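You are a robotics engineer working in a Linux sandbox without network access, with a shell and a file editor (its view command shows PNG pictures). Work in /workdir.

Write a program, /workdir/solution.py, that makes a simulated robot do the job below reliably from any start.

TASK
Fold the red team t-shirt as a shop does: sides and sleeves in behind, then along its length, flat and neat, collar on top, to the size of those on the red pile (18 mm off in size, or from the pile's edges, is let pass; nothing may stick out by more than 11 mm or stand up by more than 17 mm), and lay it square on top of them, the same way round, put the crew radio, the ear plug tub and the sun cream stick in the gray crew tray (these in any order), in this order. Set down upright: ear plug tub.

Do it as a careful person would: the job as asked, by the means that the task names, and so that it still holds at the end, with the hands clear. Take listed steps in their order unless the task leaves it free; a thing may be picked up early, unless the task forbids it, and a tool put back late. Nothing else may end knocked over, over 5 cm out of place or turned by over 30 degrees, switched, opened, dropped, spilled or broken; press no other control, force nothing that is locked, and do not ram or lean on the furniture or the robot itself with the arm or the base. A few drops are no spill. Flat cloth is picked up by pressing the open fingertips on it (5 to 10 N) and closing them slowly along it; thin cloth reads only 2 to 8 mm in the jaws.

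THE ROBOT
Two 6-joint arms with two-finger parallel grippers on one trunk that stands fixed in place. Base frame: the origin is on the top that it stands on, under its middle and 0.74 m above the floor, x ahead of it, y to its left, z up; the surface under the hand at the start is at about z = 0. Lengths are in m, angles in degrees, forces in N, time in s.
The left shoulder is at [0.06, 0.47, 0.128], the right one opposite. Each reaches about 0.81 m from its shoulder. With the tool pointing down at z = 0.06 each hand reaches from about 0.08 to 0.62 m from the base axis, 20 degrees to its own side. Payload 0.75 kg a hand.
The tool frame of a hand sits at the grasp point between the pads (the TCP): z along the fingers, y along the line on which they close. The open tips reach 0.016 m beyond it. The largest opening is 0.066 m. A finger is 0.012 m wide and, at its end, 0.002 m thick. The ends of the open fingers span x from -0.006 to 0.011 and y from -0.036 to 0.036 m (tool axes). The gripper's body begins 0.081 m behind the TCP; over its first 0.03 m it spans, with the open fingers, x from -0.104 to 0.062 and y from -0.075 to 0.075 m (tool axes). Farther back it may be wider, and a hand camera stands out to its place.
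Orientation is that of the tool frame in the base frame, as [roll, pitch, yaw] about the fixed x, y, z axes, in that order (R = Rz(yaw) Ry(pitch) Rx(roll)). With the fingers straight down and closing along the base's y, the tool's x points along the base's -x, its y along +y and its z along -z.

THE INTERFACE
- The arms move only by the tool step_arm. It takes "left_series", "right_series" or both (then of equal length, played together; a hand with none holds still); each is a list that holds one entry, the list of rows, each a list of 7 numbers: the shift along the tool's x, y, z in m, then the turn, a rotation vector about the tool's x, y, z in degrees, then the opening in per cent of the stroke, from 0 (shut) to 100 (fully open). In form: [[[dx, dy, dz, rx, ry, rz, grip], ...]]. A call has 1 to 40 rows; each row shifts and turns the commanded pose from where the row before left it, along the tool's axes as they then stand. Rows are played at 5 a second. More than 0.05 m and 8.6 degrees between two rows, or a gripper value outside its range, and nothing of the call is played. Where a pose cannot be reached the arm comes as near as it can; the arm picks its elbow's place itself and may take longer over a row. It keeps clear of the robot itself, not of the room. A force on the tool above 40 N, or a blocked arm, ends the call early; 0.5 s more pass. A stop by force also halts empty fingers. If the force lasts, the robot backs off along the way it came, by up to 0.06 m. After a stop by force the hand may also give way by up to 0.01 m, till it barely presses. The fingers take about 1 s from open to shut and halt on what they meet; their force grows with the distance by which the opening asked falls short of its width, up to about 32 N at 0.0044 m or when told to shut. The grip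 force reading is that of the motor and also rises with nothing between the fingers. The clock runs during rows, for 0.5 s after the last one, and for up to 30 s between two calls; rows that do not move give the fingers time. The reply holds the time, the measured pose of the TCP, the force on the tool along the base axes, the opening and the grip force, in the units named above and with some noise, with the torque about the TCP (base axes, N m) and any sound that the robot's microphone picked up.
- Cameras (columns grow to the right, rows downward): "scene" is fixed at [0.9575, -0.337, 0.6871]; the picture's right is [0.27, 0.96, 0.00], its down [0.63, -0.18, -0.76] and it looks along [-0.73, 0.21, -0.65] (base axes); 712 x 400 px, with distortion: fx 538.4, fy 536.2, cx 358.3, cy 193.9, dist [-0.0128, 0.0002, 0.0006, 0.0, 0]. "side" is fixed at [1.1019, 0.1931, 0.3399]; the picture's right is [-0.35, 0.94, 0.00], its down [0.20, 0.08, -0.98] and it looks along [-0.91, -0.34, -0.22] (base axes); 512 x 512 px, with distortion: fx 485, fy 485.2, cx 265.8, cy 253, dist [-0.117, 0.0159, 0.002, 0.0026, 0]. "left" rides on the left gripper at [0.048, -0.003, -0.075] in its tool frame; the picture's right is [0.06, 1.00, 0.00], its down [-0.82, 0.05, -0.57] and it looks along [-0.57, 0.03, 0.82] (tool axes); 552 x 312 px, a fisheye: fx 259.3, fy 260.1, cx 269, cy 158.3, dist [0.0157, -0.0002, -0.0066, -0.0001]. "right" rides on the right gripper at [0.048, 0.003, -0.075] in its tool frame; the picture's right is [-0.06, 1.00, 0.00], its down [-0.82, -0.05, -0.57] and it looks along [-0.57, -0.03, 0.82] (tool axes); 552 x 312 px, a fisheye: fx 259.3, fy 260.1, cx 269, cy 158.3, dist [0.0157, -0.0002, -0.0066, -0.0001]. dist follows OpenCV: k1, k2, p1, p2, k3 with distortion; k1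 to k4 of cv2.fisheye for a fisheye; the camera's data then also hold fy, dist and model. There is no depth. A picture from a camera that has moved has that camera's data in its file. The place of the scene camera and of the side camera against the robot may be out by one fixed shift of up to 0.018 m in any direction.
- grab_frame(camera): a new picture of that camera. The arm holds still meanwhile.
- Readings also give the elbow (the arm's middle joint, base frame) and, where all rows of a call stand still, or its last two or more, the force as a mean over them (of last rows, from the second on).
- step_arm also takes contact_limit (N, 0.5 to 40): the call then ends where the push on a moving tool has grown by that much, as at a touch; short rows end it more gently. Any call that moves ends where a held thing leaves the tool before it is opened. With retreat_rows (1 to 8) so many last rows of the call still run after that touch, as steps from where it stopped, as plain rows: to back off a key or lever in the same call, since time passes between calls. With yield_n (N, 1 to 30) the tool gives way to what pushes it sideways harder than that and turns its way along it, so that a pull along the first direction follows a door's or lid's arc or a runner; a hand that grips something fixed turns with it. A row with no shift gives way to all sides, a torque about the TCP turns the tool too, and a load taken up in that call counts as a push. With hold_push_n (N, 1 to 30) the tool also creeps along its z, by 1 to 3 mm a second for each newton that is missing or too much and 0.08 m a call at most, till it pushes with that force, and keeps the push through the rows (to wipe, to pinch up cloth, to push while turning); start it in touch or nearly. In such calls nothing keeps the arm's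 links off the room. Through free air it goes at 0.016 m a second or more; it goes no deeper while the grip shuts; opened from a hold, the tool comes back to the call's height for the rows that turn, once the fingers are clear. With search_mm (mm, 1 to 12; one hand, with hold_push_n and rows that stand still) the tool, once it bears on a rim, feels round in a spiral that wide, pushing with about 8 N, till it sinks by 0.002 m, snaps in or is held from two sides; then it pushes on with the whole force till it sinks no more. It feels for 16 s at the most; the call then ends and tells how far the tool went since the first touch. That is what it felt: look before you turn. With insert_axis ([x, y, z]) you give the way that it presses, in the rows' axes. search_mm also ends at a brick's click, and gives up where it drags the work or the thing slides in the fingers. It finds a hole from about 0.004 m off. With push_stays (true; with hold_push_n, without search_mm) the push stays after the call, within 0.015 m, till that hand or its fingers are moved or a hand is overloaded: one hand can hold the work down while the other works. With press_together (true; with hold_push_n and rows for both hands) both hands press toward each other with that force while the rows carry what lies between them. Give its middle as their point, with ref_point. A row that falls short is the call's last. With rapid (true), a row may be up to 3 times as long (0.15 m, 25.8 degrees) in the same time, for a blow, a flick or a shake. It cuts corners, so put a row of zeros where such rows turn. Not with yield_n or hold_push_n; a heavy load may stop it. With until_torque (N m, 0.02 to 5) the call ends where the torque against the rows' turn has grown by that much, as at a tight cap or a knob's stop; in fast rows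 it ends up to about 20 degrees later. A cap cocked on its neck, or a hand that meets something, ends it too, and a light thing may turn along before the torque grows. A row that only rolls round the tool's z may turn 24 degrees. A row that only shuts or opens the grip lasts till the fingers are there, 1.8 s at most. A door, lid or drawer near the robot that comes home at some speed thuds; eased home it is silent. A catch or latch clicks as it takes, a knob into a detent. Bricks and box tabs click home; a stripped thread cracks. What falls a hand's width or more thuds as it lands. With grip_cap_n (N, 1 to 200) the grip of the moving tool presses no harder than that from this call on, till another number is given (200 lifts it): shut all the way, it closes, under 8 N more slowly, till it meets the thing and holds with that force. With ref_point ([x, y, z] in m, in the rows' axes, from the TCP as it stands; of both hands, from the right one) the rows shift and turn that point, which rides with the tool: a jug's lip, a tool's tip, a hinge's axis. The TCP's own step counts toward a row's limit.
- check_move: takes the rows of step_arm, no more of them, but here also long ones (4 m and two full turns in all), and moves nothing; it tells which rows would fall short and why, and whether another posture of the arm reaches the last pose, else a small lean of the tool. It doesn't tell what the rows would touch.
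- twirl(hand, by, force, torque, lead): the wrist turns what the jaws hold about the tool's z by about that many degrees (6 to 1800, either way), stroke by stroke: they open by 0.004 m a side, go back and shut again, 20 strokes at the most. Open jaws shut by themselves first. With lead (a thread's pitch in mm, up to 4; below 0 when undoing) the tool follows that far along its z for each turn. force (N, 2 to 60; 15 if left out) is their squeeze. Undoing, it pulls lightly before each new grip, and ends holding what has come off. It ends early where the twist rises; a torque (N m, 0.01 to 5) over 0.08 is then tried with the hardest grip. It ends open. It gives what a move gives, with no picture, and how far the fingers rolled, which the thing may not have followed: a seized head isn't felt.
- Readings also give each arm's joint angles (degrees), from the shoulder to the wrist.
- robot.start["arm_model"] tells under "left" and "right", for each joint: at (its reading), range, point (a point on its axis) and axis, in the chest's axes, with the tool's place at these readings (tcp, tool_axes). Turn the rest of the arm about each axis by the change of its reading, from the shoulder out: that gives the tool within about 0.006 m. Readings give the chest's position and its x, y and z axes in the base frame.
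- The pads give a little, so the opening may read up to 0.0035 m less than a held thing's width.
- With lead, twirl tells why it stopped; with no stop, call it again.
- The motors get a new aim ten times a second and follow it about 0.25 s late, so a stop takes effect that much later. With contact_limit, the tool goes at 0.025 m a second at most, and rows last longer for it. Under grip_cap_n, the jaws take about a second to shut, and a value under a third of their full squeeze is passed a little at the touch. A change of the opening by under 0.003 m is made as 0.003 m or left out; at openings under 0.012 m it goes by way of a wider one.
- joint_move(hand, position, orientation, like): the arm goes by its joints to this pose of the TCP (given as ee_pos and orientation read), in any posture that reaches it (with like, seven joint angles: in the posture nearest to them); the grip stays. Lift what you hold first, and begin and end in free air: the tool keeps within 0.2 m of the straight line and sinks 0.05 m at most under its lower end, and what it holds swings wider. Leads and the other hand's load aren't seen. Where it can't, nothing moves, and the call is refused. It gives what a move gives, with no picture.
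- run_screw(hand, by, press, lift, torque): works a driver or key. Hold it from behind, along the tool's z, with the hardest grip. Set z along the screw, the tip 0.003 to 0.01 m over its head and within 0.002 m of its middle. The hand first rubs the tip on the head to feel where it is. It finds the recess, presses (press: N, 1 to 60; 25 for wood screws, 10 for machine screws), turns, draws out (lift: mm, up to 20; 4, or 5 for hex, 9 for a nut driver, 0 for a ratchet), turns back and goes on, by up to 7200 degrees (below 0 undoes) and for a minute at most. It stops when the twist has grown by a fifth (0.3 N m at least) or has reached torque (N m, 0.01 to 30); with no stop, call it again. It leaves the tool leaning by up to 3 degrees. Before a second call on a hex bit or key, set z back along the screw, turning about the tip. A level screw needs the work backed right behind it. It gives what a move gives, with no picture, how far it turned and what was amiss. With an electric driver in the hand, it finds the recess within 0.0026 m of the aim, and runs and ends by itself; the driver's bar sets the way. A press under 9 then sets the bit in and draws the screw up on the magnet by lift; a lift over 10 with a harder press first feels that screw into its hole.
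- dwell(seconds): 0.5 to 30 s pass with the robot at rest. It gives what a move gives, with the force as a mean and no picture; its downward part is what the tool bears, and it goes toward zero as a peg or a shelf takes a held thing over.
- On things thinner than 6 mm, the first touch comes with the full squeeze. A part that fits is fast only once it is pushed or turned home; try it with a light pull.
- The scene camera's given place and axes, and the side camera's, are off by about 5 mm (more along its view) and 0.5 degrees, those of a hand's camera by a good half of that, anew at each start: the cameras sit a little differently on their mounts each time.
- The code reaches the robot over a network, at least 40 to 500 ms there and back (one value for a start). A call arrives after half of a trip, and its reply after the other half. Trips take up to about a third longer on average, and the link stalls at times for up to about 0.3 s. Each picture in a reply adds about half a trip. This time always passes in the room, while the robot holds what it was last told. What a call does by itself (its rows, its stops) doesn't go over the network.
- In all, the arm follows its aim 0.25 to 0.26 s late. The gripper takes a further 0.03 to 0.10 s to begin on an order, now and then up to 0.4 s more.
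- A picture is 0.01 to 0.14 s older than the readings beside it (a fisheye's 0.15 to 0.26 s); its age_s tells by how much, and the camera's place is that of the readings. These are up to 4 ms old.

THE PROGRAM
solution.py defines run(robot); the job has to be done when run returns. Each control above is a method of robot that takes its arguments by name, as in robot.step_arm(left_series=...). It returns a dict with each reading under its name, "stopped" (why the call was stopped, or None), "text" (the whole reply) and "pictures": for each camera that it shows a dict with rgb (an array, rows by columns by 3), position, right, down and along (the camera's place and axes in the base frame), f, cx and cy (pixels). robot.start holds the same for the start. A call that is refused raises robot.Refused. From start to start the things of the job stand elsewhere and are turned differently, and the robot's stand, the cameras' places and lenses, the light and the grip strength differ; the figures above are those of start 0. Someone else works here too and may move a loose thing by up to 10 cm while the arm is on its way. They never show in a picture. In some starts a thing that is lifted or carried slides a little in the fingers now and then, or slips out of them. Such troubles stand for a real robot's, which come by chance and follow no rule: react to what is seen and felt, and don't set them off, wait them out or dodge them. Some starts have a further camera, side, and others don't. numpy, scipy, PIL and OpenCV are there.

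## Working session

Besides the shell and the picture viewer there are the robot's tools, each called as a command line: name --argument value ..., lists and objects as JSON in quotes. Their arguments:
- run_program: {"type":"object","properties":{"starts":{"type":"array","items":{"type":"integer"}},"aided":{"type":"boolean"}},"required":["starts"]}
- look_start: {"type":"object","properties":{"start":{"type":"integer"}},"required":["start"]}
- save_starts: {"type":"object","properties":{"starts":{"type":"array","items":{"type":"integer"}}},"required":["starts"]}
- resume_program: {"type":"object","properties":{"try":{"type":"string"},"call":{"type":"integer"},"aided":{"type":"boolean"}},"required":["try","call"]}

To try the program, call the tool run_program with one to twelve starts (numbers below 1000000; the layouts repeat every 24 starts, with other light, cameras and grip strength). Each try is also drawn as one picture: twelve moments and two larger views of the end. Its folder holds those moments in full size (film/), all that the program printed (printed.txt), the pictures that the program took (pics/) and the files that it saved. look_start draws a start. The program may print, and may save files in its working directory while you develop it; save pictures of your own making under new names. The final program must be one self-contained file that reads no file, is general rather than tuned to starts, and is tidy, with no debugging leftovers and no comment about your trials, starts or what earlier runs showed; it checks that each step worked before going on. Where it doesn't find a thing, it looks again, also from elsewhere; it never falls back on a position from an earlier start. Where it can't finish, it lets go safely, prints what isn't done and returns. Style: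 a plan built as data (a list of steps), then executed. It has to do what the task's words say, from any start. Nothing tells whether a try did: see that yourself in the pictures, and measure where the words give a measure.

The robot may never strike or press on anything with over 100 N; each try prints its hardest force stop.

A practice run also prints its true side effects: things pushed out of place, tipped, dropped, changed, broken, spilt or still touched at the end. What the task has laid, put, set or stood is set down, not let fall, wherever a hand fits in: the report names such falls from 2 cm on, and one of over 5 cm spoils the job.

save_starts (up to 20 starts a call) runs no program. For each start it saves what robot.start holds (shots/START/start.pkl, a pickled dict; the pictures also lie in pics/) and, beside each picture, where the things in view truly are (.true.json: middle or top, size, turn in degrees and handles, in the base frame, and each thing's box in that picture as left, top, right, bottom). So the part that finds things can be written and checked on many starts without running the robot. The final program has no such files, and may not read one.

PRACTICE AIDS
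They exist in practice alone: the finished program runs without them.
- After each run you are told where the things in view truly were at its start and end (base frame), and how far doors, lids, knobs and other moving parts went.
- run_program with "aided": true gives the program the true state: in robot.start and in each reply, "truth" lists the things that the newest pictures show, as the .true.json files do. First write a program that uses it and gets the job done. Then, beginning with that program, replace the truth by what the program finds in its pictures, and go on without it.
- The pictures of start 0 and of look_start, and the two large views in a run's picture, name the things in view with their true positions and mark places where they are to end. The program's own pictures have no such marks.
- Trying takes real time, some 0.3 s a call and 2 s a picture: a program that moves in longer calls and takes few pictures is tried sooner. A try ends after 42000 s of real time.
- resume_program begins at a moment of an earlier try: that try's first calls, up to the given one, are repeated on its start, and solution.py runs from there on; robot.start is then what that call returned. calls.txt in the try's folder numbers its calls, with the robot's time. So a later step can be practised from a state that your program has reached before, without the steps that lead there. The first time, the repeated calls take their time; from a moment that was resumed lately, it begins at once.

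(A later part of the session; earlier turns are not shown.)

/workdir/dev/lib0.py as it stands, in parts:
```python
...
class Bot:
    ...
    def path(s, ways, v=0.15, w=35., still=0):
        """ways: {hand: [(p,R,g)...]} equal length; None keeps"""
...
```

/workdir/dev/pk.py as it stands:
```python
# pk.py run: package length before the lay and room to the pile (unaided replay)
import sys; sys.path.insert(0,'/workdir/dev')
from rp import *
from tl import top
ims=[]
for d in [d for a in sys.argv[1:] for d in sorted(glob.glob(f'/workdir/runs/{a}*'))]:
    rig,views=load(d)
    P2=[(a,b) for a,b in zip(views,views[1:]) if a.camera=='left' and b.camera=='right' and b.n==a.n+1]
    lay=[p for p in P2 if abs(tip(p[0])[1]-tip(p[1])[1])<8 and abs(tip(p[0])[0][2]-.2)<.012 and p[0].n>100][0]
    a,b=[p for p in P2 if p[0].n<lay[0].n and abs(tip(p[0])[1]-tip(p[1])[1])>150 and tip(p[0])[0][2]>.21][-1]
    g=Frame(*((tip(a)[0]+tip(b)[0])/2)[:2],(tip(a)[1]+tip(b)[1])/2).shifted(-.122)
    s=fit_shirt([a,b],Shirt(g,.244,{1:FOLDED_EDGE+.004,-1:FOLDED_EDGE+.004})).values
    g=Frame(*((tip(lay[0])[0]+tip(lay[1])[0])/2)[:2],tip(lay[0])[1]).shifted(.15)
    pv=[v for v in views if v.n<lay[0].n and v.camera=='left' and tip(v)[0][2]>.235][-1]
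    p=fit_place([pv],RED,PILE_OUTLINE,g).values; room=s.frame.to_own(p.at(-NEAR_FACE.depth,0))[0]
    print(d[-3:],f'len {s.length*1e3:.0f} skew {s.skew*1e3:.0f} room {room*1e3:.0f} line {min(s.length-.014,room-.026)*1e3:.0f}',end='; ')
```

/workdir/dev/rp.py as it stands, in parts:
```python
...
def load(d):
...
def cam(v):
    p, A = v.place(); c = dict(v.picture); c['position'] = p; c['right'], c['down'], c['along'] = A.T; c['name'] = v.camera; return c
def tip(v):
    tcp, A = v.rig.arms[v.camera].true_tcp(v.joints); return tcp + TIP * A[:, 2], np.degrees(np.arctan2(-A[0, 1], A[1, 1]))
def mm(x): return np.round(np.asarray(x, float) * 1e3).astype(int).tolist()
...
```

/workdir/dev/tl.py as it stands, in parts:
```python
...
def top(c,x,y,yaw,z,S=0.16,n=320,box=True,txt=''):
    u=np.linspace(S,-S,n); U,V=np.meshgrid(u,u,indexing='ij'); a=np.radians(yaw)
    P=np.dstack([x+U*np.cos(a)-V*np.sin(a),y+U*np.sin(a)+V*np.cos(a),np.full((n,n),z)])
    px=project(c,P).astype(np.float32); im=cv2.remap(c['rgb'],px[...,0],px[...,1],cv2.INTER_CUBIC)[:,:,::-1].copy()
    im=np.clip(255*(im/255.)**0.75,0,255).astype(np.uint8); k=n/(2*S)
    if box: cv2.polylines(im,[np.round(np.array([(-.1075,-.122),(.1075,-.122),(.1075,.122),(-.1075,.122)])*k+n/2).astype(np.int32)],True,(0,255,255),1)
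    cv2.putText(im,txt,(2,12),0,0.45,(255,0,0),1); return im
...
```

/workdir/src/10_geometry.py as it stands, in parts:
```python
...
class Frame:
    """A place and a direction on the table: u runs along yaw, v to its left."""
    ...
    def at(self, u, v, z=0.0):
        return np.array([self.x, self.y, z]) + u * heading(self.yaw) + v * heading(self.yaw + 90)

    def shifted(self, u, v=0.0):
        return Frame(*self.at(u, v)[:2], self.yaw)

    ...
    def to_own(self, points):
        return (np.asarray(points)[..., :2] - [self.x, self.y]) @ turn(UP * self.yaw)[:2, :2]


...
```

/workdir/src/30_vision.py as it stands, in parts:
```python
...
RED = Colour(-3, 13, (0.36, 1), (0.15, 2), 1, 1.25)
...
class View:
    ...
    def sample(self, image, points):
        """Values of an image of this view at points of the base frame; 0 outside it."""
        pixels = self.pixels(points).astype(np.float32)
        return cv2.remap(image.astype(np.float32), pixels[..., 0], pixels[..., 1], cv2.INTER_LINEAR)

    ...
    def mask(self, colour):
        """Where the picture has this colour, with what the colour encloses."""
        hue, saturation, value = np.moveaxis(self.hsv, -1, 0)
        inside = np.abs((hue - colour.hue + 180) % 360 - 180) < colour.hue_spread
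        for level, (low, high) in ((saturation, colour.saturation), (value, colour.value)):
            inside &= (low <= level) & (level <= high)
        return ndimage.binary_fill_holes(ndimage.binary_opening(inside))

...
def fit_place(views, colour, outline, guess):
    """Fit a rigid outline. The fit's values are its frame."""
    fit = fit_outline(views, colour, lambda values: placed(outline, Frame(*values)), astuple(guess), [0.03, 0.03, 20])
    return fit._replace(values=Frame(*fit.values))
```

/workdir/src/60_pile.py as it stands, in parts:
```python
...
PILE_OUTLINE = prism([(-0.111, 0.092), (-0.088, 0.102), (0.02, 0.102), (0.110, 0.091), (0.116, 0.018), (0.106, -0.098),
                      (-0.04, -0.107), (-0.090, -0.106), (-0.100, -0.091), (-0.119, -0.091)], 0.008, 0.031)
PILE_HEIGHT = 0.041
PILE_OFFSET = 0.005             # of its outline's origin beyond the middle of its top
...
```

run_program --starts '[564,565,566,567,568,569,570,571,572,573,574,575]'

```text
start 564: the program ran to its end; ended at 550 s after 288 calls; force stops 0; side effects: none; picture: runs/143_start564/film.png
truly, at the start (base frame, m): red team t-shirt middle [0.321, 0.05, 0.002], its own corners (two of the hem, then the upper outer ends) [[0.581, -0.132, 0.002], [0.581, 0.232, 0.003], [0.194, 0.324, 0.003], [0.194, -0.224, 0.003]], the middle of its top edge [0.097, 0.05, 0.002], 100% lying open; crew radio middle [0.506, -0.24, 0.015], turned 97.0 degrees; gray crew tray top [0.335, -0.35, 0.004], turned 90.0 degrees; ear plug tub middle [0.471, -0.339, 0.023], turned 81.0 degrees; sun cream stick middle [0.522, -0.433, 0.035], turned 108.0 degrees; gray crew tray middle [0.335, -0.35, 0.015], turned 90.0 degrees
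truly, at the end (base frame, m): red team t-shirt middle [0.425, 0.458, 0.051], its own corners (two of the hem, then the upper outer ends) [[0.303, 0.417, 0.055], [0.304, 0.511, 0.051], [0.387, 0.396, 0.055], [0.379, 0.497, 0.05]], the middle of its top edge [0.307, 0.463, 0.05], 28% lying open; crew radio middle [0.319, -0.319, 0.019], turned 90.0 degrees; gray crew tray top [0.335, -0.35, 0.004], turned 90.0 degrees; ear plug tub middle [0.377, -0.394, 0.027], turned 121.0 degrees; sun cream stick middle [0.29, -0.397, 0.039], turned 120.0 degrees; folded team t-shirt middle [0.41, 0.453, 0.031], turned 90.0 degrees; gray crew tray middle [0.335, -0.35, 0.015], turned 90.0 degrees; folded team t-shirt middle [0.399, 0.45, 0.01], turned 91.0 degrees
Not done: smooth the shirt flat and square on the pile (the shirt does not lie square on the pile)

start 565: the program ran to its end; ended at 445 s after 238 calls; force stops 0; side effects: none; picture: runs/143_start565/film.png
truly, at the start (base frame, m): red team t-shirt middle [0.371, 0.05, 0.002], its own corners (two of the hem, then the upper outer ends) [[0.631, -0.132, 0.002], [0.631, 0.232, 0.003], [0.244, 0.324, 0.003], [0.244, -0.224, 0.003]], the middle of its top edge [0.147, 0.05, 0.002], 100% lying open; crew radio middle [0.547, -0.202, 0.015], turned 97.0 degrees; gray crew tray top [0.385, -0.35, 0.004], turned 90.0 degrees; ear plug tub middle [0.565, -0.281, 0.023], turned 67.0 degrees; sun cream stick middle [0.557, -0.417, 0.035], turned 105.0 degrees; folded team t-shirt middle [0.477, 0.426, 0.031], turned 87.0 degrees; folded team t-shirt middle [0.479, 0.426, 0.01], turned 84.0 degrees
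truly, at the end (base frame, m): red team t-shirt middle [0.494, 0.435, 0.052], its own corners (two of the hem, then the upper outer ends) [[0.37, 0.403, 0.048], [0.376, 0.488, 0.051], [0.438, 0.393, 0.055], [0.456, 0.497, 0.05]], the middle of its top edge [0.379, 0.449, 0.049], 28% lying open; crew radio middle [0.367, -0.319, 0.019], turned 90.0 degrees; gray crew tray top [0.385, -0.35, 0.004], turned 90.0 degrees; ear plug tub middle [0.423, -0.395, 0.027], turned 9.0 degrees; sun cream stick middle [0.338, -0.399, 0.039], turned 115.0 degrees; gray crew tray middle [0.385, -0.35, 0.015], turned 90.0 degrees; folded team t-shirt middle [0.489, 0.428, 0.031], turned 86.0 degrees; folded team t-shirt middle [0.49, 0.431, 0.01], turned 86.0 degrees

start 566: the program ran to its end; ended at 451 s after 248 calls; force stops 0; side effects: none; picture: runs/143_start566/film.png
truly, at the start (base frame, m): red team t-shirt middle [0.321, 0.0, 0.002], its own corners (two of the hem, then the upper outer ends) [[0.581, -0.182, 0.002], [0.581, 0.182, 0.003], [0.194, 0.274, 0.003], [0.194, -0.274, 0.003]], the middle of its top edge [0.097, 0.0, 0.002], 100% lying open; crew radio middle [0.389, -0.239, 0.015], turned 91.0 degrees; gray crew tray top [0.335, -0.4, 0.004], turned 90.0 degrees; ear plug tub middle [0.55, -0.398, 0.023], turned 118.0 degrees; sun cream stick middle [0.525, -0.329, 0.035], turned 122.0 degrees; folded team t-shirt middle [0.361, 0.419, 0.031], turned 107.0 degrees; folded team t-shirt middle [0.363, 0.41, 0.01], turned 105.0 degrees; gray crew tray middle [0.335, -0.4, 0.015], turned 90.0 degrees
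truly, at the end (base frame, m): red team t-shirt middle [0.369, 0.42, 0.052], its own corners (two of the hem, then the upper outer ends) [[0.269, 0.329, 0.052], [0.244, 0.404, 0.053], [0.355, 0.343, 0.055], [0.311, 0.465, 0.051]], the middle of its top edge [0.267, 0.373, 0.048], 27% lying open; crew radio middle [0.32, -0.367, 0.019], turned 90.0 degrees; gray crew tray top [0.335, -0.4, 0.004], turned 90.0 degrees; ear plug tub middle [0.379, -0.442, 0.027], turned 158.0 degrees; sun cream stick middle [0.286, -0.447, 0.039], turned 162.0 degrees; folded team t-shirt middle [0.359, 0.421, 0.031], turned 111.0 degrees; folded team t-shirt middle [0.357, 0.418, 0.01], turned 111.0 degrees; gray crew tray middle [0.335, -0.4, 0.015], turned 90.0 degrees

start 567: the program ran to its end; ended at 528 s after 274 calls; force stops 0; side effects: none; picture: runs/143_start567/film.png
truly, at the start (base frame, m): red team t-shirt middle [0.371, 0.05, 0.002], its own corners (two of the hem, then the upper outer ends) [[0.631, -0.132, 0.002], [0.631, 0.232, 0.003], [0.244, 0.324, 0.003], [0.244, -0.224, 0.003]], the middle of its top edge [0.147, 0.05, 0.002], 100% lying open; crew radio middle [0.566, -0.198, 0.015], turned 71.0 degrees; gray crew tray top [0.385, -0.35, 0.004], turned 90.0 degrees; ear plug tub middle [0.586, -0.372, 0.023], turned 115.0 degrees; sun cream stick middle [0.516, -0.395, 0.035], turned 90.0 degrees; folded team t-shirt middle [0.414, 0.472, 0.031], turned 95.0 degrees; folded team t-shirt middle [0.414, 0.466, 0.01], turned 92.0 degrees; gray crew tray middle [0.385, -0.35, 0.015], turned 90.0 degrees
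truly, at the end (base frame, m): red team t-shirt middle [0.431, 0.479, 0.052], its own corners (two of the hem, then the upper outer ends) [[0.312, 0.433, 0.052], [0.307, 0.502, 0.053], [0.399, 0.41, 0.055], [0.4, 0.538, 0.051]], the middle of its top edge [0.318, 0.487, 0.05], 27% lying open; crew radio middle [0.367, -0.318, 0.019], turned 90.0 degrees; gray crew tray top [0.385, -0.35, 0.004], turned 90.0 degrees; ear plug tub middle [0.429, -0.395, 0.027], turned 104.0 degrees; sun cream stick middle [0.337, -0.399, 0.039], turned 100.0 degrees; folded team t-shirt middle [0.419, 0.475, 0.031], turned 95.0 degrees; gray crew tray middle [0.385, -0.35, 0.015], turned 90.0 degrees; folded team t-shirt middle [0.413, 0.47, 0.01], turned 94.0 degrees
crew radio: it has been moved; trying again

start 568: the program ran to its end; ended at 479 s after 252 calls; force stops 0; side effects: none; picture: runs/143_start568/film.png
truly, at the start (base frame, m): red team t-shirt middle [0.321, 0.05, 0.002], its own corners (two of the hem, then the upper outer ends) [[0.581, -0.132, 0.002], [0.581, 0.232, 0.003], [0.194, 0.324, 0.003], [0.194, -0.224, 0.003]], the middle of its top edge [0.097, 0.05, 0.002], 100% lying open; crew radio middle [0.372, -0.196, 0.015], turned 69.0 degrees; gray crew tray top [0.335, -0.35, 0.004], turned 90.0 degrees; ear plug tub middle [0.492, -0.316, 0.023], turned 80.0 degrees; sun cream stick middle [0.476, -0.453, 0.035], turned 111.0 degrees; folded team t-shirt middle [0.38, 0.485, 0.031], turned 73.0 degrees; folded team t-shirt middle [0.381, 0.481, 0.01], turned 70.0 degrees; gray crew tray middle [0.335, -0.35, 0.015], turned 90.0 degrees
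truly, at the end (base frame, m): red team t-shirt middle [0.385, 0.488, 0.052], its own corners (two of the hem, then the upper outer ends) [[0.251, 0.475, 0.049], [0.271, 0.549, 0.052], [0.333, 0.429, 0.057], [0.359, 0.549, 0.051]], the middle of its top edge [0.276, 0.516, 0.048], 28% lying open; crew radio middle [0.32, -0.32, 0.019], turned 90.0 degrees; gray crew tray top [0.335, -0.35, 0.004], turned 90.0 degrees; ear plug tub middle [0.377, -0.396, 0.027], turned 74.0 degrees; sun cream stick middle [0.291, -0.4, 0.039], turned 121.0 degrees; folded team t-shirt middle [0.382, 0.486, 0.031], turned 79.0 degrees; gray crew tray middle [0.335, -0.35, 0.015], turned 90.0 degrees; folded team t-shirt middle [0.376, 0.496, 0.01], turned 77.0 degrees

start 569: the program ran to its end; ended at 490 s after 267 calls; force stops 0; side effects: none; picture: runs/143_start569/film.png
truly, at the start (base frame, m): red team t-shirt middle [0.321, 0.05, 0.002], its own corners (two of the hem, then the upper outer ends) [[0.581, -0.132, 0.002], [0.581, 0.232, 0.003], [0.194, 0.324, 0.003], [0.194, -0.224, 0.003]], the middle of its top edge [0.097, 0.05, 0.002], 100% lying open; crew radio middle [0.422, -0.208, 0.015], turned 80.0 degrees; gray crew tray top [0.335, -0.35, 0.004], turned 90.0 degrees; ear plug tub middle [0.53, -0.242, 0.023], turned 66.0 degrees; sun cream stick middle [0.476, -0.404, 0.035], turned 100.0 degrees; folded team t-shirt middle [0.35, 0.502, 0.031], turned 109.0 degrees; folded team t-shirt middle [0.352, 0.493, 0.01], turned 106.0 degrees; gray crew tray middle [0.335, -0.35, 0.015], turned 90.0 degrees
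truly, at the end (base frame, m): red team t-shirt middle [0.359, 0.508, 0.052], its own corners (two of the hem, then the upper outer ends) [[0.253, 0.432, 0.054], [0.22, 0.49, 0.05], [0.351, 0.447, 0.055], [0.302, 0.556, 0.051]], the middle of its top edge [0.258, 0.459, 0.048], 27% lying open; crew radio middle [0.32, -0.321, 0.019], turned 90.0 degrees; gray crew tray top [0.335, -0.35, 0.004], turned 90.0 degrees; ear plug tub middle [0.376, -0.397, 0.027], turned 106.0 degrees; sun cream stick middle [0.288, -0.4, 0.039], turned 111.0 degrees; folded team t-shirt middle [0.346, 0.497, 0.031], turned 115.0 degrees; gray crew tray middle [0.335, -0.35, 0.015], turned 90.0 degrees; folded team t-shirt middle [0.348, 0.497, 0.01], turned 113.0 degrees

start 570: the program ran to its end; ended at 504 s after 275 calls; force stops 0; side effects: none; picture: runs/143_start570/film.png
truly, at the start (base frame, m): red team t-shirt middle [0.321, 0.0, 0.002], its own corners (two of the hem, then the upper outer ends) [[0.581, -0.182, 0.002], [0.581, 0.182, 0.003], [0.194, 0.274, 0.003], [0.194, -0.274, 0.003]], the middle of its top edge [0.097, 0.0, 0.002], 100% lying open; crew radio middle [0.463, -0.238, 0.015], turned 105.0 degrees; gray crew tray top [0.335, -0.4, 0.004], turned 90.0 degrees; ear plug tub middle [0.528, -0.411, 0.023], turned 65.0 degrees; sun cream stick middle [0.464, -0.324, 0.035], turned 81.0 degrees; folded team t-shirt middle [0.405, 0.422, 0.031], turned 77.0 degrees; folded team t-shirt middle [0.407, 0.423, 0.01], turned 74.0 degrees; gray crew tray middle [0.335, -0.4, 0.015], turned 90.0 degrees
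truly, at the end (base frame, m): red team t-shirt middle [0.41, 0.424, 0.052], its own corners (two of the hem, then the upper outer ends) [[0.283, 0.419, 0.056], [0.292, 0.48, 0.052], [0.357, 0.366, 0.055], [0.385, 0.493, 0.051]], the middle of its top edge [0.298, 0.439, 0.053], 27% lying open; crew radio middle [0.319, -0.371, 0.019], turned 90.0 degrees; gray crew tray top [0.335, -0.4, 0.004], turned 90.0 degrees; ear plug tub middle [0.376, -0.445, 0.027], turned 106.0 degrees; sun cream stick middle [0.29, -0.449, 0.039], turned 52.0 degrees; folded team t-shirt middle [0.4, 0.425, 0.031], turned 81.0 degrees; gray crew tray middle [0.335, -0.4, 0.015], turned 90.0 degrees; folded team t-shirt middle [0.4, 0.434, 0.01], turned 80.0 degrees

start 571: the program ran to its end; ended at 474 s after 249 calls; force stops 0; side effects: none; picture: runs/143_start571/film.png
truly, at the start (base frame, m): red team t-shirt middle [0.371, 0.05, 0.002], its own corners (two of the hem, then the upper outer ends) [[0.631, -0.132, 0.002], [0.631, 0.232, 0.003], [0.244, 0.324, 0.003], [0.244, -0.224, 0.003]], the middle of its top edge [0.147, 0.05, 0.002], 100% lying open; crew radio middle [0.562, -0.198, 0.015], turned 100.0 degrees; gray crew tray top [0.385, -0.35, 0.004], turned 90.0 degrees; ear plug tub middle [0.589, -0.319, 0.023], turned 123.0 degrees; sun cream stick middle [0.559, -0.413, 0.035], turned 108.0 degrees; gray crew tray middle [0.385, -0.35, 0.015], turned 90.0 degrees
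truly, at the end (base frame, m): red team t-shirt middle [0.386, 0.479, 0.052], its own corners (two of the hem, then the upper outer ends) [[0.276, 0.421, 0.052], [0.257, 0.494, 0.052], [0.362, 0.402, 0.056], [0.329, 0.508, 0.051]], the middle of its top edge [0.27, 0.468, 0.049], 28% lying open; crew radio middle [0.368, -0.317, 0.019], turned 90.0 degrees; gray crew tray top [0.385, -0.35, 0.004], turned 90.0 degrees; ear plug tub middle [0.423, -0.396, 0.027], turned 113.0 degrees; sun cream stick middle [0.337, -0.398, 0.039], turned 118.0 degrees; folded team t-shirt middle [0.378, 0.476, 0.031], turned 100.0 degrees; folded team t-shirt middle [0.376, 0.47, 0.01], turned 99.0 degrees; gray crew tray middle [0.385, -0.35, 0.015], turned 90.0 degrees

start 572: the program ran to its end; ended at 512 s after 257 calls; force stops 0; side effects: none; picture: runs/143_start572/film.png
truly, at the start (base frame, m): red team t-shirt middle [0.321, 0.1, 0.002], its own corners (two of the hem, then the upper outer ends) [[0.581, -0.082, 0.002], [0.581, 0.282, 0.003], [0.194, 0.374, 0.003], [0.194, -0.174, 0.003]], the middle of its top edge [0.097, 0.1, 0.002], 100% lying open; crew radio middle [0.508, -0.21, 0.015], turned 91.0 degrees; gray crew tray top [0.335, -0.3, 0.004], turned 90.0 degrees; ear plug tub middle [0.491, -0.293, 0.023], turned 87.0 degrees; sun cream stick middle [0.391, -0.425, 0.035], turned 86.0 degrees; gray crew tray middle [0.335, -0.3, 0.015], turned 90.0 degrees
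truly, at the end (base frame, m): red team t-shirt middle [0.337, 0.551, 0.052], its own corners (two of the hem, then the upper outer ends) [[0.236, 0.475, 0.053], [0.21, 0.549, 0.05], [0.33, 0.477, 0.055], [0.275, 0.596, 0.051]], the middle of its top edge [0.227, 0.504, 0.05], 27% lying open; crew radio middle [0.319, -0.269, 0.019], turned 90.0 degrees; gray crew tray top [0.335, -0.3, 0.004], turned 90.0 degrees; ear plug tub middle [0.377, -0.344, 0.027], turned 107.0 degrees; sun cream stick middle [0.287, -0.35, 0.039], turned 27.0 degrees; folded team t-shirt middle [0.33, 0.539, 0.031], turned 117.0 degrees; gray crew tray middle [0.335, -0.3, 0.015], turned 90.0 degrees; folded team t-shirt middle [0.329, 0.538, 0.01], turned 116.0 degrees

start 573: the program ran to its end; ended at 455 s after 243 calls; force stops 0; side effects: none; picture: runs/143_start573/film.png
truly, at the start (base frame, m): red team t-shirt middle [0.321, 0.05, 0.002], its own corners (two of the hem, then the upper outer ends) [[0.581, -0.132, 0.002], [0.581, 0.232, 0.003], [0.194, 0.324, 0.003], [0.194, -0.224, 0.003]], the middle of its top edge [0.097, 0.05, 0.002], 100% lying open; crew radio middle [0.514, -0.242, 0.015], turned 125.0 degrees; gray crew tray top [0.335, -0.35, 0.004], turned 90.0 degrees; ear plug tub middle [0.507, -0.368, 0.023], turned 59.0 degrees; sun cream stick middle [0.541, -0.437, 0.035], turned 115.0 degrees; gray crew tray middle [0.335, -0.35, 0.015], turned 90.0 degrees
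truly, at the end (base frame, m): red team t-shirt middle [0.424, 0.481, 0.052], its own corners (two of the hem, then the upper outer ends) [[0.308, 0.404, 0.051], [0.296, 0.471, 0.054], [0.404, 0.413, 0.056], [0.373, 0.538, 0.051]], the middle of its top edge [0.315, 0.462, 0.049], 28% lying open; crew radio middle [0.32, -0.319, 0.019], turned 90.0 degrees; gray crew tray top [0.335, -0.35, 0.004], turned 90.0 degrees; ear plug tub middle [0.375, -0.393, 0.027], turned 51.0 degrees; sun cream stick middle [0.288, -0.398, 0.039], turned 145.0 degrees; gray crew tray middle [0.335, -0.35, 0.015], turned 90.0 degrees; folded team t-shirt middle [0.414, 0.478, 0.031], turned 104.0 degrees; folded team t-shirt middle [0.413, 0.471, 0.01], turned 102.0 degrees

start 574: the program ran to its end; ended at 477 s after 256 calls; force stops 0; side effects: none; picture: runs/143_start574/film.png
truly, at the start (base frame, m): red team t-shirt middle [0.371, 0.05, 0.002], its own corners (two of the hem, then the upper outer ends) [[0.631, -0.132, 0.002], [0.631, 0.232, 0.003], [0.244, 0.324, 0.003], [0.244, -0.224, 0.003]], the middle of its top edge [0.147, 0.05, 0.002], 100% lying open; crew radio middle [0.521, -0.218, 0.015], turned 91.0 degrees; gray crew tray top [0.385, -0.35, 0.004], turned 90.0 degrees; ear plug tub middle [0.531, -0.315, 0.023], turned 84.0 degrees; sun cream stick middle [0.542, -0.429, 0.035], turned 81.0 degrees; gray crew tray middle [0.385, -0.35, 0.015], turned 90.0 degrees
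truly, at the end (base frame, m): red team t-shirt middle [0.39, 0.483, 0.053], its own corners (two of the hem, then the upper outer ends) [[0.276, 0.441, 0.054], [0.256, 0.505, 0.05], [0.37, 0.402, 0.057], [0.343, 0.535, 0.051]], the middle of its top edge [0.281, 0.451, 0.054], 27% lying open; crew radio middle [0.367, -0.321, 0.019], turned 91.0 degrees; gray crew tray top [0.385, -0.35, 0.004], turned 90.0 degrees; ear plug tub middle [0.426, -0.395, 0.027], turned 105.0 degrees; sun cream stick middle [0.337, -0.401, 0.039], turned 91.0 degrees; folded team t-shirt middle [0.378, 0.482, 0.031], turned 104.0 degrees; folded team t-shirt middle [0.375, 0.475, 0.01], turned 103.0 degrees; gray crew tray middle [0.385, -0.35, 0.015], turned 90.0 degrees

start 575: the program ran to its end; ended at 434 s after 244 calls; force stops 0; side effects: none; picture: runs/143_start575/film.png
truly, at the start (base frame, m): red team t-shirt middle [0.371, 0.1, 0.002], its own corners (two of the hem, then the upper outer ends) [[0.631, -0.082, 0.002], [0.631, 0.282, 0.003], [0.244, 0.374, 0.003], [0.244, -0.174, 0.003]], the middle of its top edge [0.147, 0.1, 0.002], 100% lying open; crew radio middle [0.563, -0.211, 0.015], turned 76.0 degrees; gray crew tray top [0.385, -0.3, 0.004], turned 90.0 degrees; ear plug tub middle [0.532, -0.333, 0.023], turned 113.0 degrees; sun cream stick middle [0.547, -0.407, 0.035], turned 64.0 degrees; gray crew tray middle [0.385, -0.3, 0.015], turned 90.0 degrees
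truly, at the end (base frame, m): red team t-shirt middle [0.435, 0.527, 0.052], its own corners (two of the hem, then the upper outer ends) [[0.326, 0.461, 0.049], [0.3, 0.535, 0.052], [0.407, 0.458, 0.056], [0.38, 0.575, 0.051]], the middle of its top edge [0.322, 0.511, 0.049], 28% lying open; crew radio middle [0.368, -0.27, 0.019], turned 90.0 degrees; gray crew tray top [0.385, -0.3, 0.004], turned 90.0 degrees; ear plug tub middle [0.425, -0.346, 0.027], turned 103.0 degrees; sun cream stick middle [0.336, -0.348, 0.039], turned 32.0 degrees; gray crew tray middle [0.385, -0.3, 0.015], turned 90.0 degrees; folded team t-shirt middle [0.426, 0.524, 0.031], turned 105.0 degrees; folded team t-shirt middle [0.424, 0.516, 0.01], turned 104.0 degrees
```

```bash
cd /workdir && export OMP_NUM_THREADS=1; python3 dev/so.py 143; cp view/a.png view/so143.png; python3 dev/fu.py 143; cp view/a.png view/fu143.png; python3 dev/rt.py 143 | cut -c1-60
```

```text
143/564 size 256x228 fill 0.89 beyond median edge: near,far,left,right [5, 2, 7, 13]
143/565 size 255x219 fill 0.89 beyond median edge: near,far,left,right [10, 2, 13, 5]
143/566 size 248x212 fill 0.90 beyond median edge: near,far,left,right [9, 2, 2, 7]
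143/567 size 248x211 fill 0.92 beyond median edge: near,far,left,right [6, 2, 7, 3]
143/568 size 249x212 fill 0.92 beyond median edge: near,far,left,right [5, 4, 4, 6]
143/569 size 250x209 fill 0.90 beyond median edge: near,far,left,right [6, 6, 5, 10]
143/570 size 248x212 fill 0.90 beyond median edge: near,far,left,right [6, 1, 6, 10]
143/571 size 244x222 fill 0.90 beyond median edge: near,far,left,right [7, 2, 7, 10]
143/572 size 254x213 fill 0.89 beyond median edge: near,far,left,right [9, 3, 4, 10]
143/573 size 253x216 fill 0.91 beyond median edge: near,far,left,right [6, 4, 9, 9]
143/574 size 249x220 fill 0.88 beyond median edge: near,far,left,right [7, 3, 11, 11]
143/575 size 251x216 fill 0.90 beyond median edge: near,far,left,right [7, 3, 7, 8]
143/564 lay w228 | L[121,117,108] R[108,106,103] w229 fit u[-132,140] v[-104,111] seen 0.82
143/565 lay w223 | L[116,108,103] R[105,103,100] w221 fit u[-130,117] v[-103,115] seen 0.91
143/566 lay w217 | L[105,105,99] R[114,110,100] w219 fit u[-135,113] v[-113,105] seen 0.90
143/567 lay w213 | L[108,106,103] R[106,102,98] w214 fit u[-133,121] v[-107,109] seen 0.91
143/568 lay w214 | L[109,109,105] R[105,102,95] w214 fit u[-134,115] v[-104,109] seen 0.90
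143/569 lay w213 | L[107,105,101] R[105,101,95] w212 fit u[-133,125] v[-100,107] seen 0.79
143/570 lay w212 | L[106,106,100] R[106,102,98] w212 fit u[-134,115] v[-105,105] seen 0.87
143/571 lay w223 | L[111,110,104] R[113,109,99] w224 fit u[-133,117] v[-103,111] seen 0.87
143/572 lay w225 | L[120,116,109] R[105,102,97] w225 fit u[-132,126] v[-100,115] seen 0.83
143/573 lay w216 | L[106,104,98] R[109,103,100] w215 fit u[-133,120] v[-108,104] seen 0.94
143/574 lay w221 | L[113,106,99] R[109,106,100] w222 fit u[-135,119] v[-105,108] seen 0.89
143/575 lay w214 | L[111,107,99] R[104,101,99] w215 fit u[-136,118] v[-101,109] seen 0.96
564 home (402,457,-2.0) n 10 err [8, 3] 1 | 490,45,1 475,161
565 home (486,426,-3.6) n 6 err [4, 8] -1 | 507,47,2 492,167
566 home (363,424,17.0) n 7 err [-5, -2] 6 | 483,-6,-4 468,1
567 home (426,469,3.8) n 7 err [3, 4] -2 | 485,32,-3 471,159
568 home (383,484,-17.8) n 8 err [-9, -1] 8 | 478,35,1 462,1
569 home (350,508,18.8) n 10 err [-7, 0] 5 | 504,36,1 489,15
570 home (406,424,-13.2) n 12 err [-8, -2] 5 | 488,-15,-1 47
571 home (387,477,6.6) n 6 err [-7, 2] 4 | 497,46,3 476,166,
572 home (330,537,23.5) n 9 err [3, 10] 0 | 490,46,4 474,170
573 home (420,475,12.1) n 5 err [-2, -1] 1 | 488,43,0 472,16
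574 home (381,475,12.3) n 7 err [-2, 8] -0 | 483,48,2 468,16
575 home (426,520,14.8) n 5 err [-5, 5] -2 | 480,38,2 464,16
```

View /workdir/view/fu143.png

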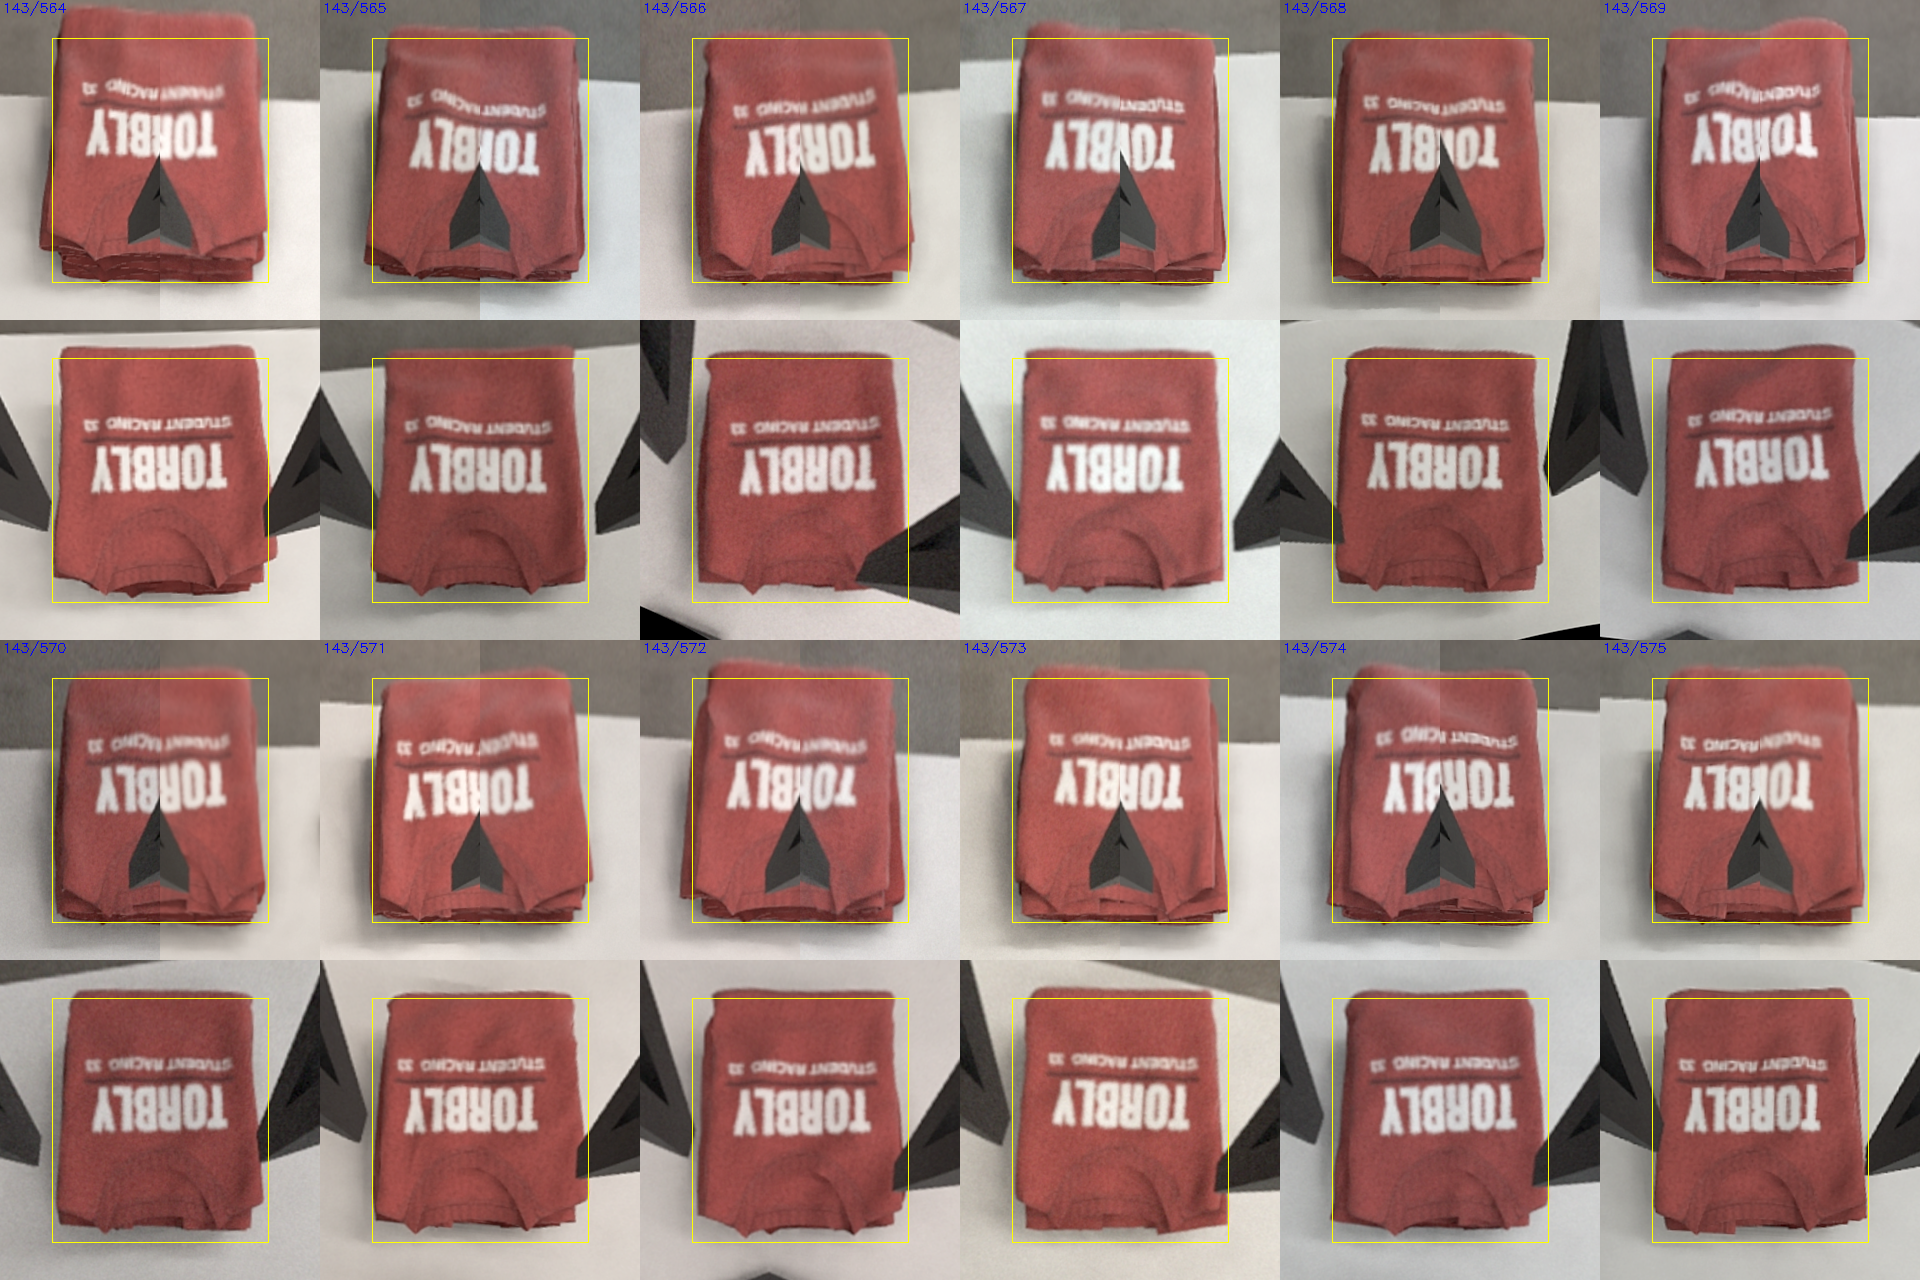

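```bash
cd /workdir && export OMP_NUM_THREADS=1 && cat > dev/fo.py <<'E'
# fo.py RUNS: the top shirt's shift as seen while the fold is held
import sys; sys.path.insert(0,'/workdir/dev')
from rp import *
from tl import top
from multiprocessing import Pool
def one(d):
    rig,views=load(d)
    pairs=[(a,b) for a,b in zip(views,views[1:]) if a.camera=='left' and b.camera=='right' and b.n==a.n+1 and abs(tip(a)[1]-tip(b)[1])<8 and abs(tip(a)[0][2]-.2)<.012 and a.n>100]
    a,b=pairs[0]; yaw=(tip(a)[1]+tip(b)[1])/2; g=Frame(*((tip(a)[0]+tip(b)[0])/2)[:2],yaw).shifted(.15)
    pv=[v for v in views if v.n<a.n and v.camera=='left' and tip(v)[0][2]>.235][-1]
    p=fit_place([pv],RED,PILE_OUTLINE,g).values
    held=[v for v in views if v.n<a.n][-2:]; shifts=np.arange(-.02,.04,.001); seen=[]; ims=[]
    for v,side in zip(held,(1,-1)):
        line=[[p.at(.109+s,.078*side,PILE_HEIGHT-.008) for s in shifts]]; m=v.sample(v.mask(RED),line)[0]>.5; seen.append(shifts[m].max() if m.any() else -1)
        ims.append(top(cam(v),*p.at(-PILE_OFFSET,0)[:2],p.yaw,0.033))
    ims+=[top(cam(v),*p.at(-PILE_OFFSET,0)[:2],p.yaw,0.058) for v in (pairs[0][0],pairs[-1][0])]
    return f'{d[-3:]} seen {mm(seen)} look {mm(p.to_own(g.at(0,0)))} tips {[mm(p.to_own(tip(v)[0])) for v in held]}',np.hstack(ims)
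if __name__=='__main__':
    R=Pool(2).map(one,[d for a in sys.argv[1:] for d in sorted(glob.glob(f'/workdir/runs/{a}*'))]); print(*[r[0] for r in R],sep='\n')
    cv2.imwrite('/workdir/view/a.png',np.vstack([r[1] for r in R[:2]]))
E
python3 dev/fo.py 143; python3 dev/pk.py 143
```

```text
564 seen [13, 6] look [7, 0] tips [[104, 75], [99, -80]]
565 seen [6, 0] look [-3, 1] tips [[102, 70], [98, -76]]
566 seen [0, -1] look [-1, 1] tips [[101, 72], [102, -65]]
567 seen [2, -5] look [2, 1] tips [[102, 75], [99, -67]]
568 seen [6, 3] look [-1, -1] tips [[100, 68], [99, -69]]
569 seen [1, -3] look [-3, 0] tips [[101, 73], [100, -68]]
570 seen [0, -1] look [-1, -1] tips [[101, 71], [100, -69]]
571 seen [5, -4] look [2, -1] tips [[103, 69], [99, -70]]
572 seen [3, -2] look [-1, 1] tips [[100, 65], [100, -73]]
573 seen [3, -1] look [-1, 3] tips [[100, 73], [99, -72]]
574 seen [2, -6] look [-2, -1] tips [[103, 65], [99, -71]]
575 seen [4, -3] look [-1, 1] tips [[102, 73], [99, -69]]
564 len 243 skew -0 room 273 line 229; 565 len 243 skew 2 room 302 line 229; 566 len 241 skew -4 room 264 line 227; 567 len 238 skew -2 room 265 line 224; 568 len 244 skew 0 room 271 line 230; 569 len 241 skew -3 room 290 line 227; 570 len 238 skew -3 room 267 line 224; 571 len 241 skew 2 room 288 line 227; 572 len 244 skew 2 room 277 line 230; 573 len 235 skew -2 room 265 line 221; 574 len 237 skew -1 room 270 line 223; 575 len 242 skew -1 room 272 line 228; 
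```

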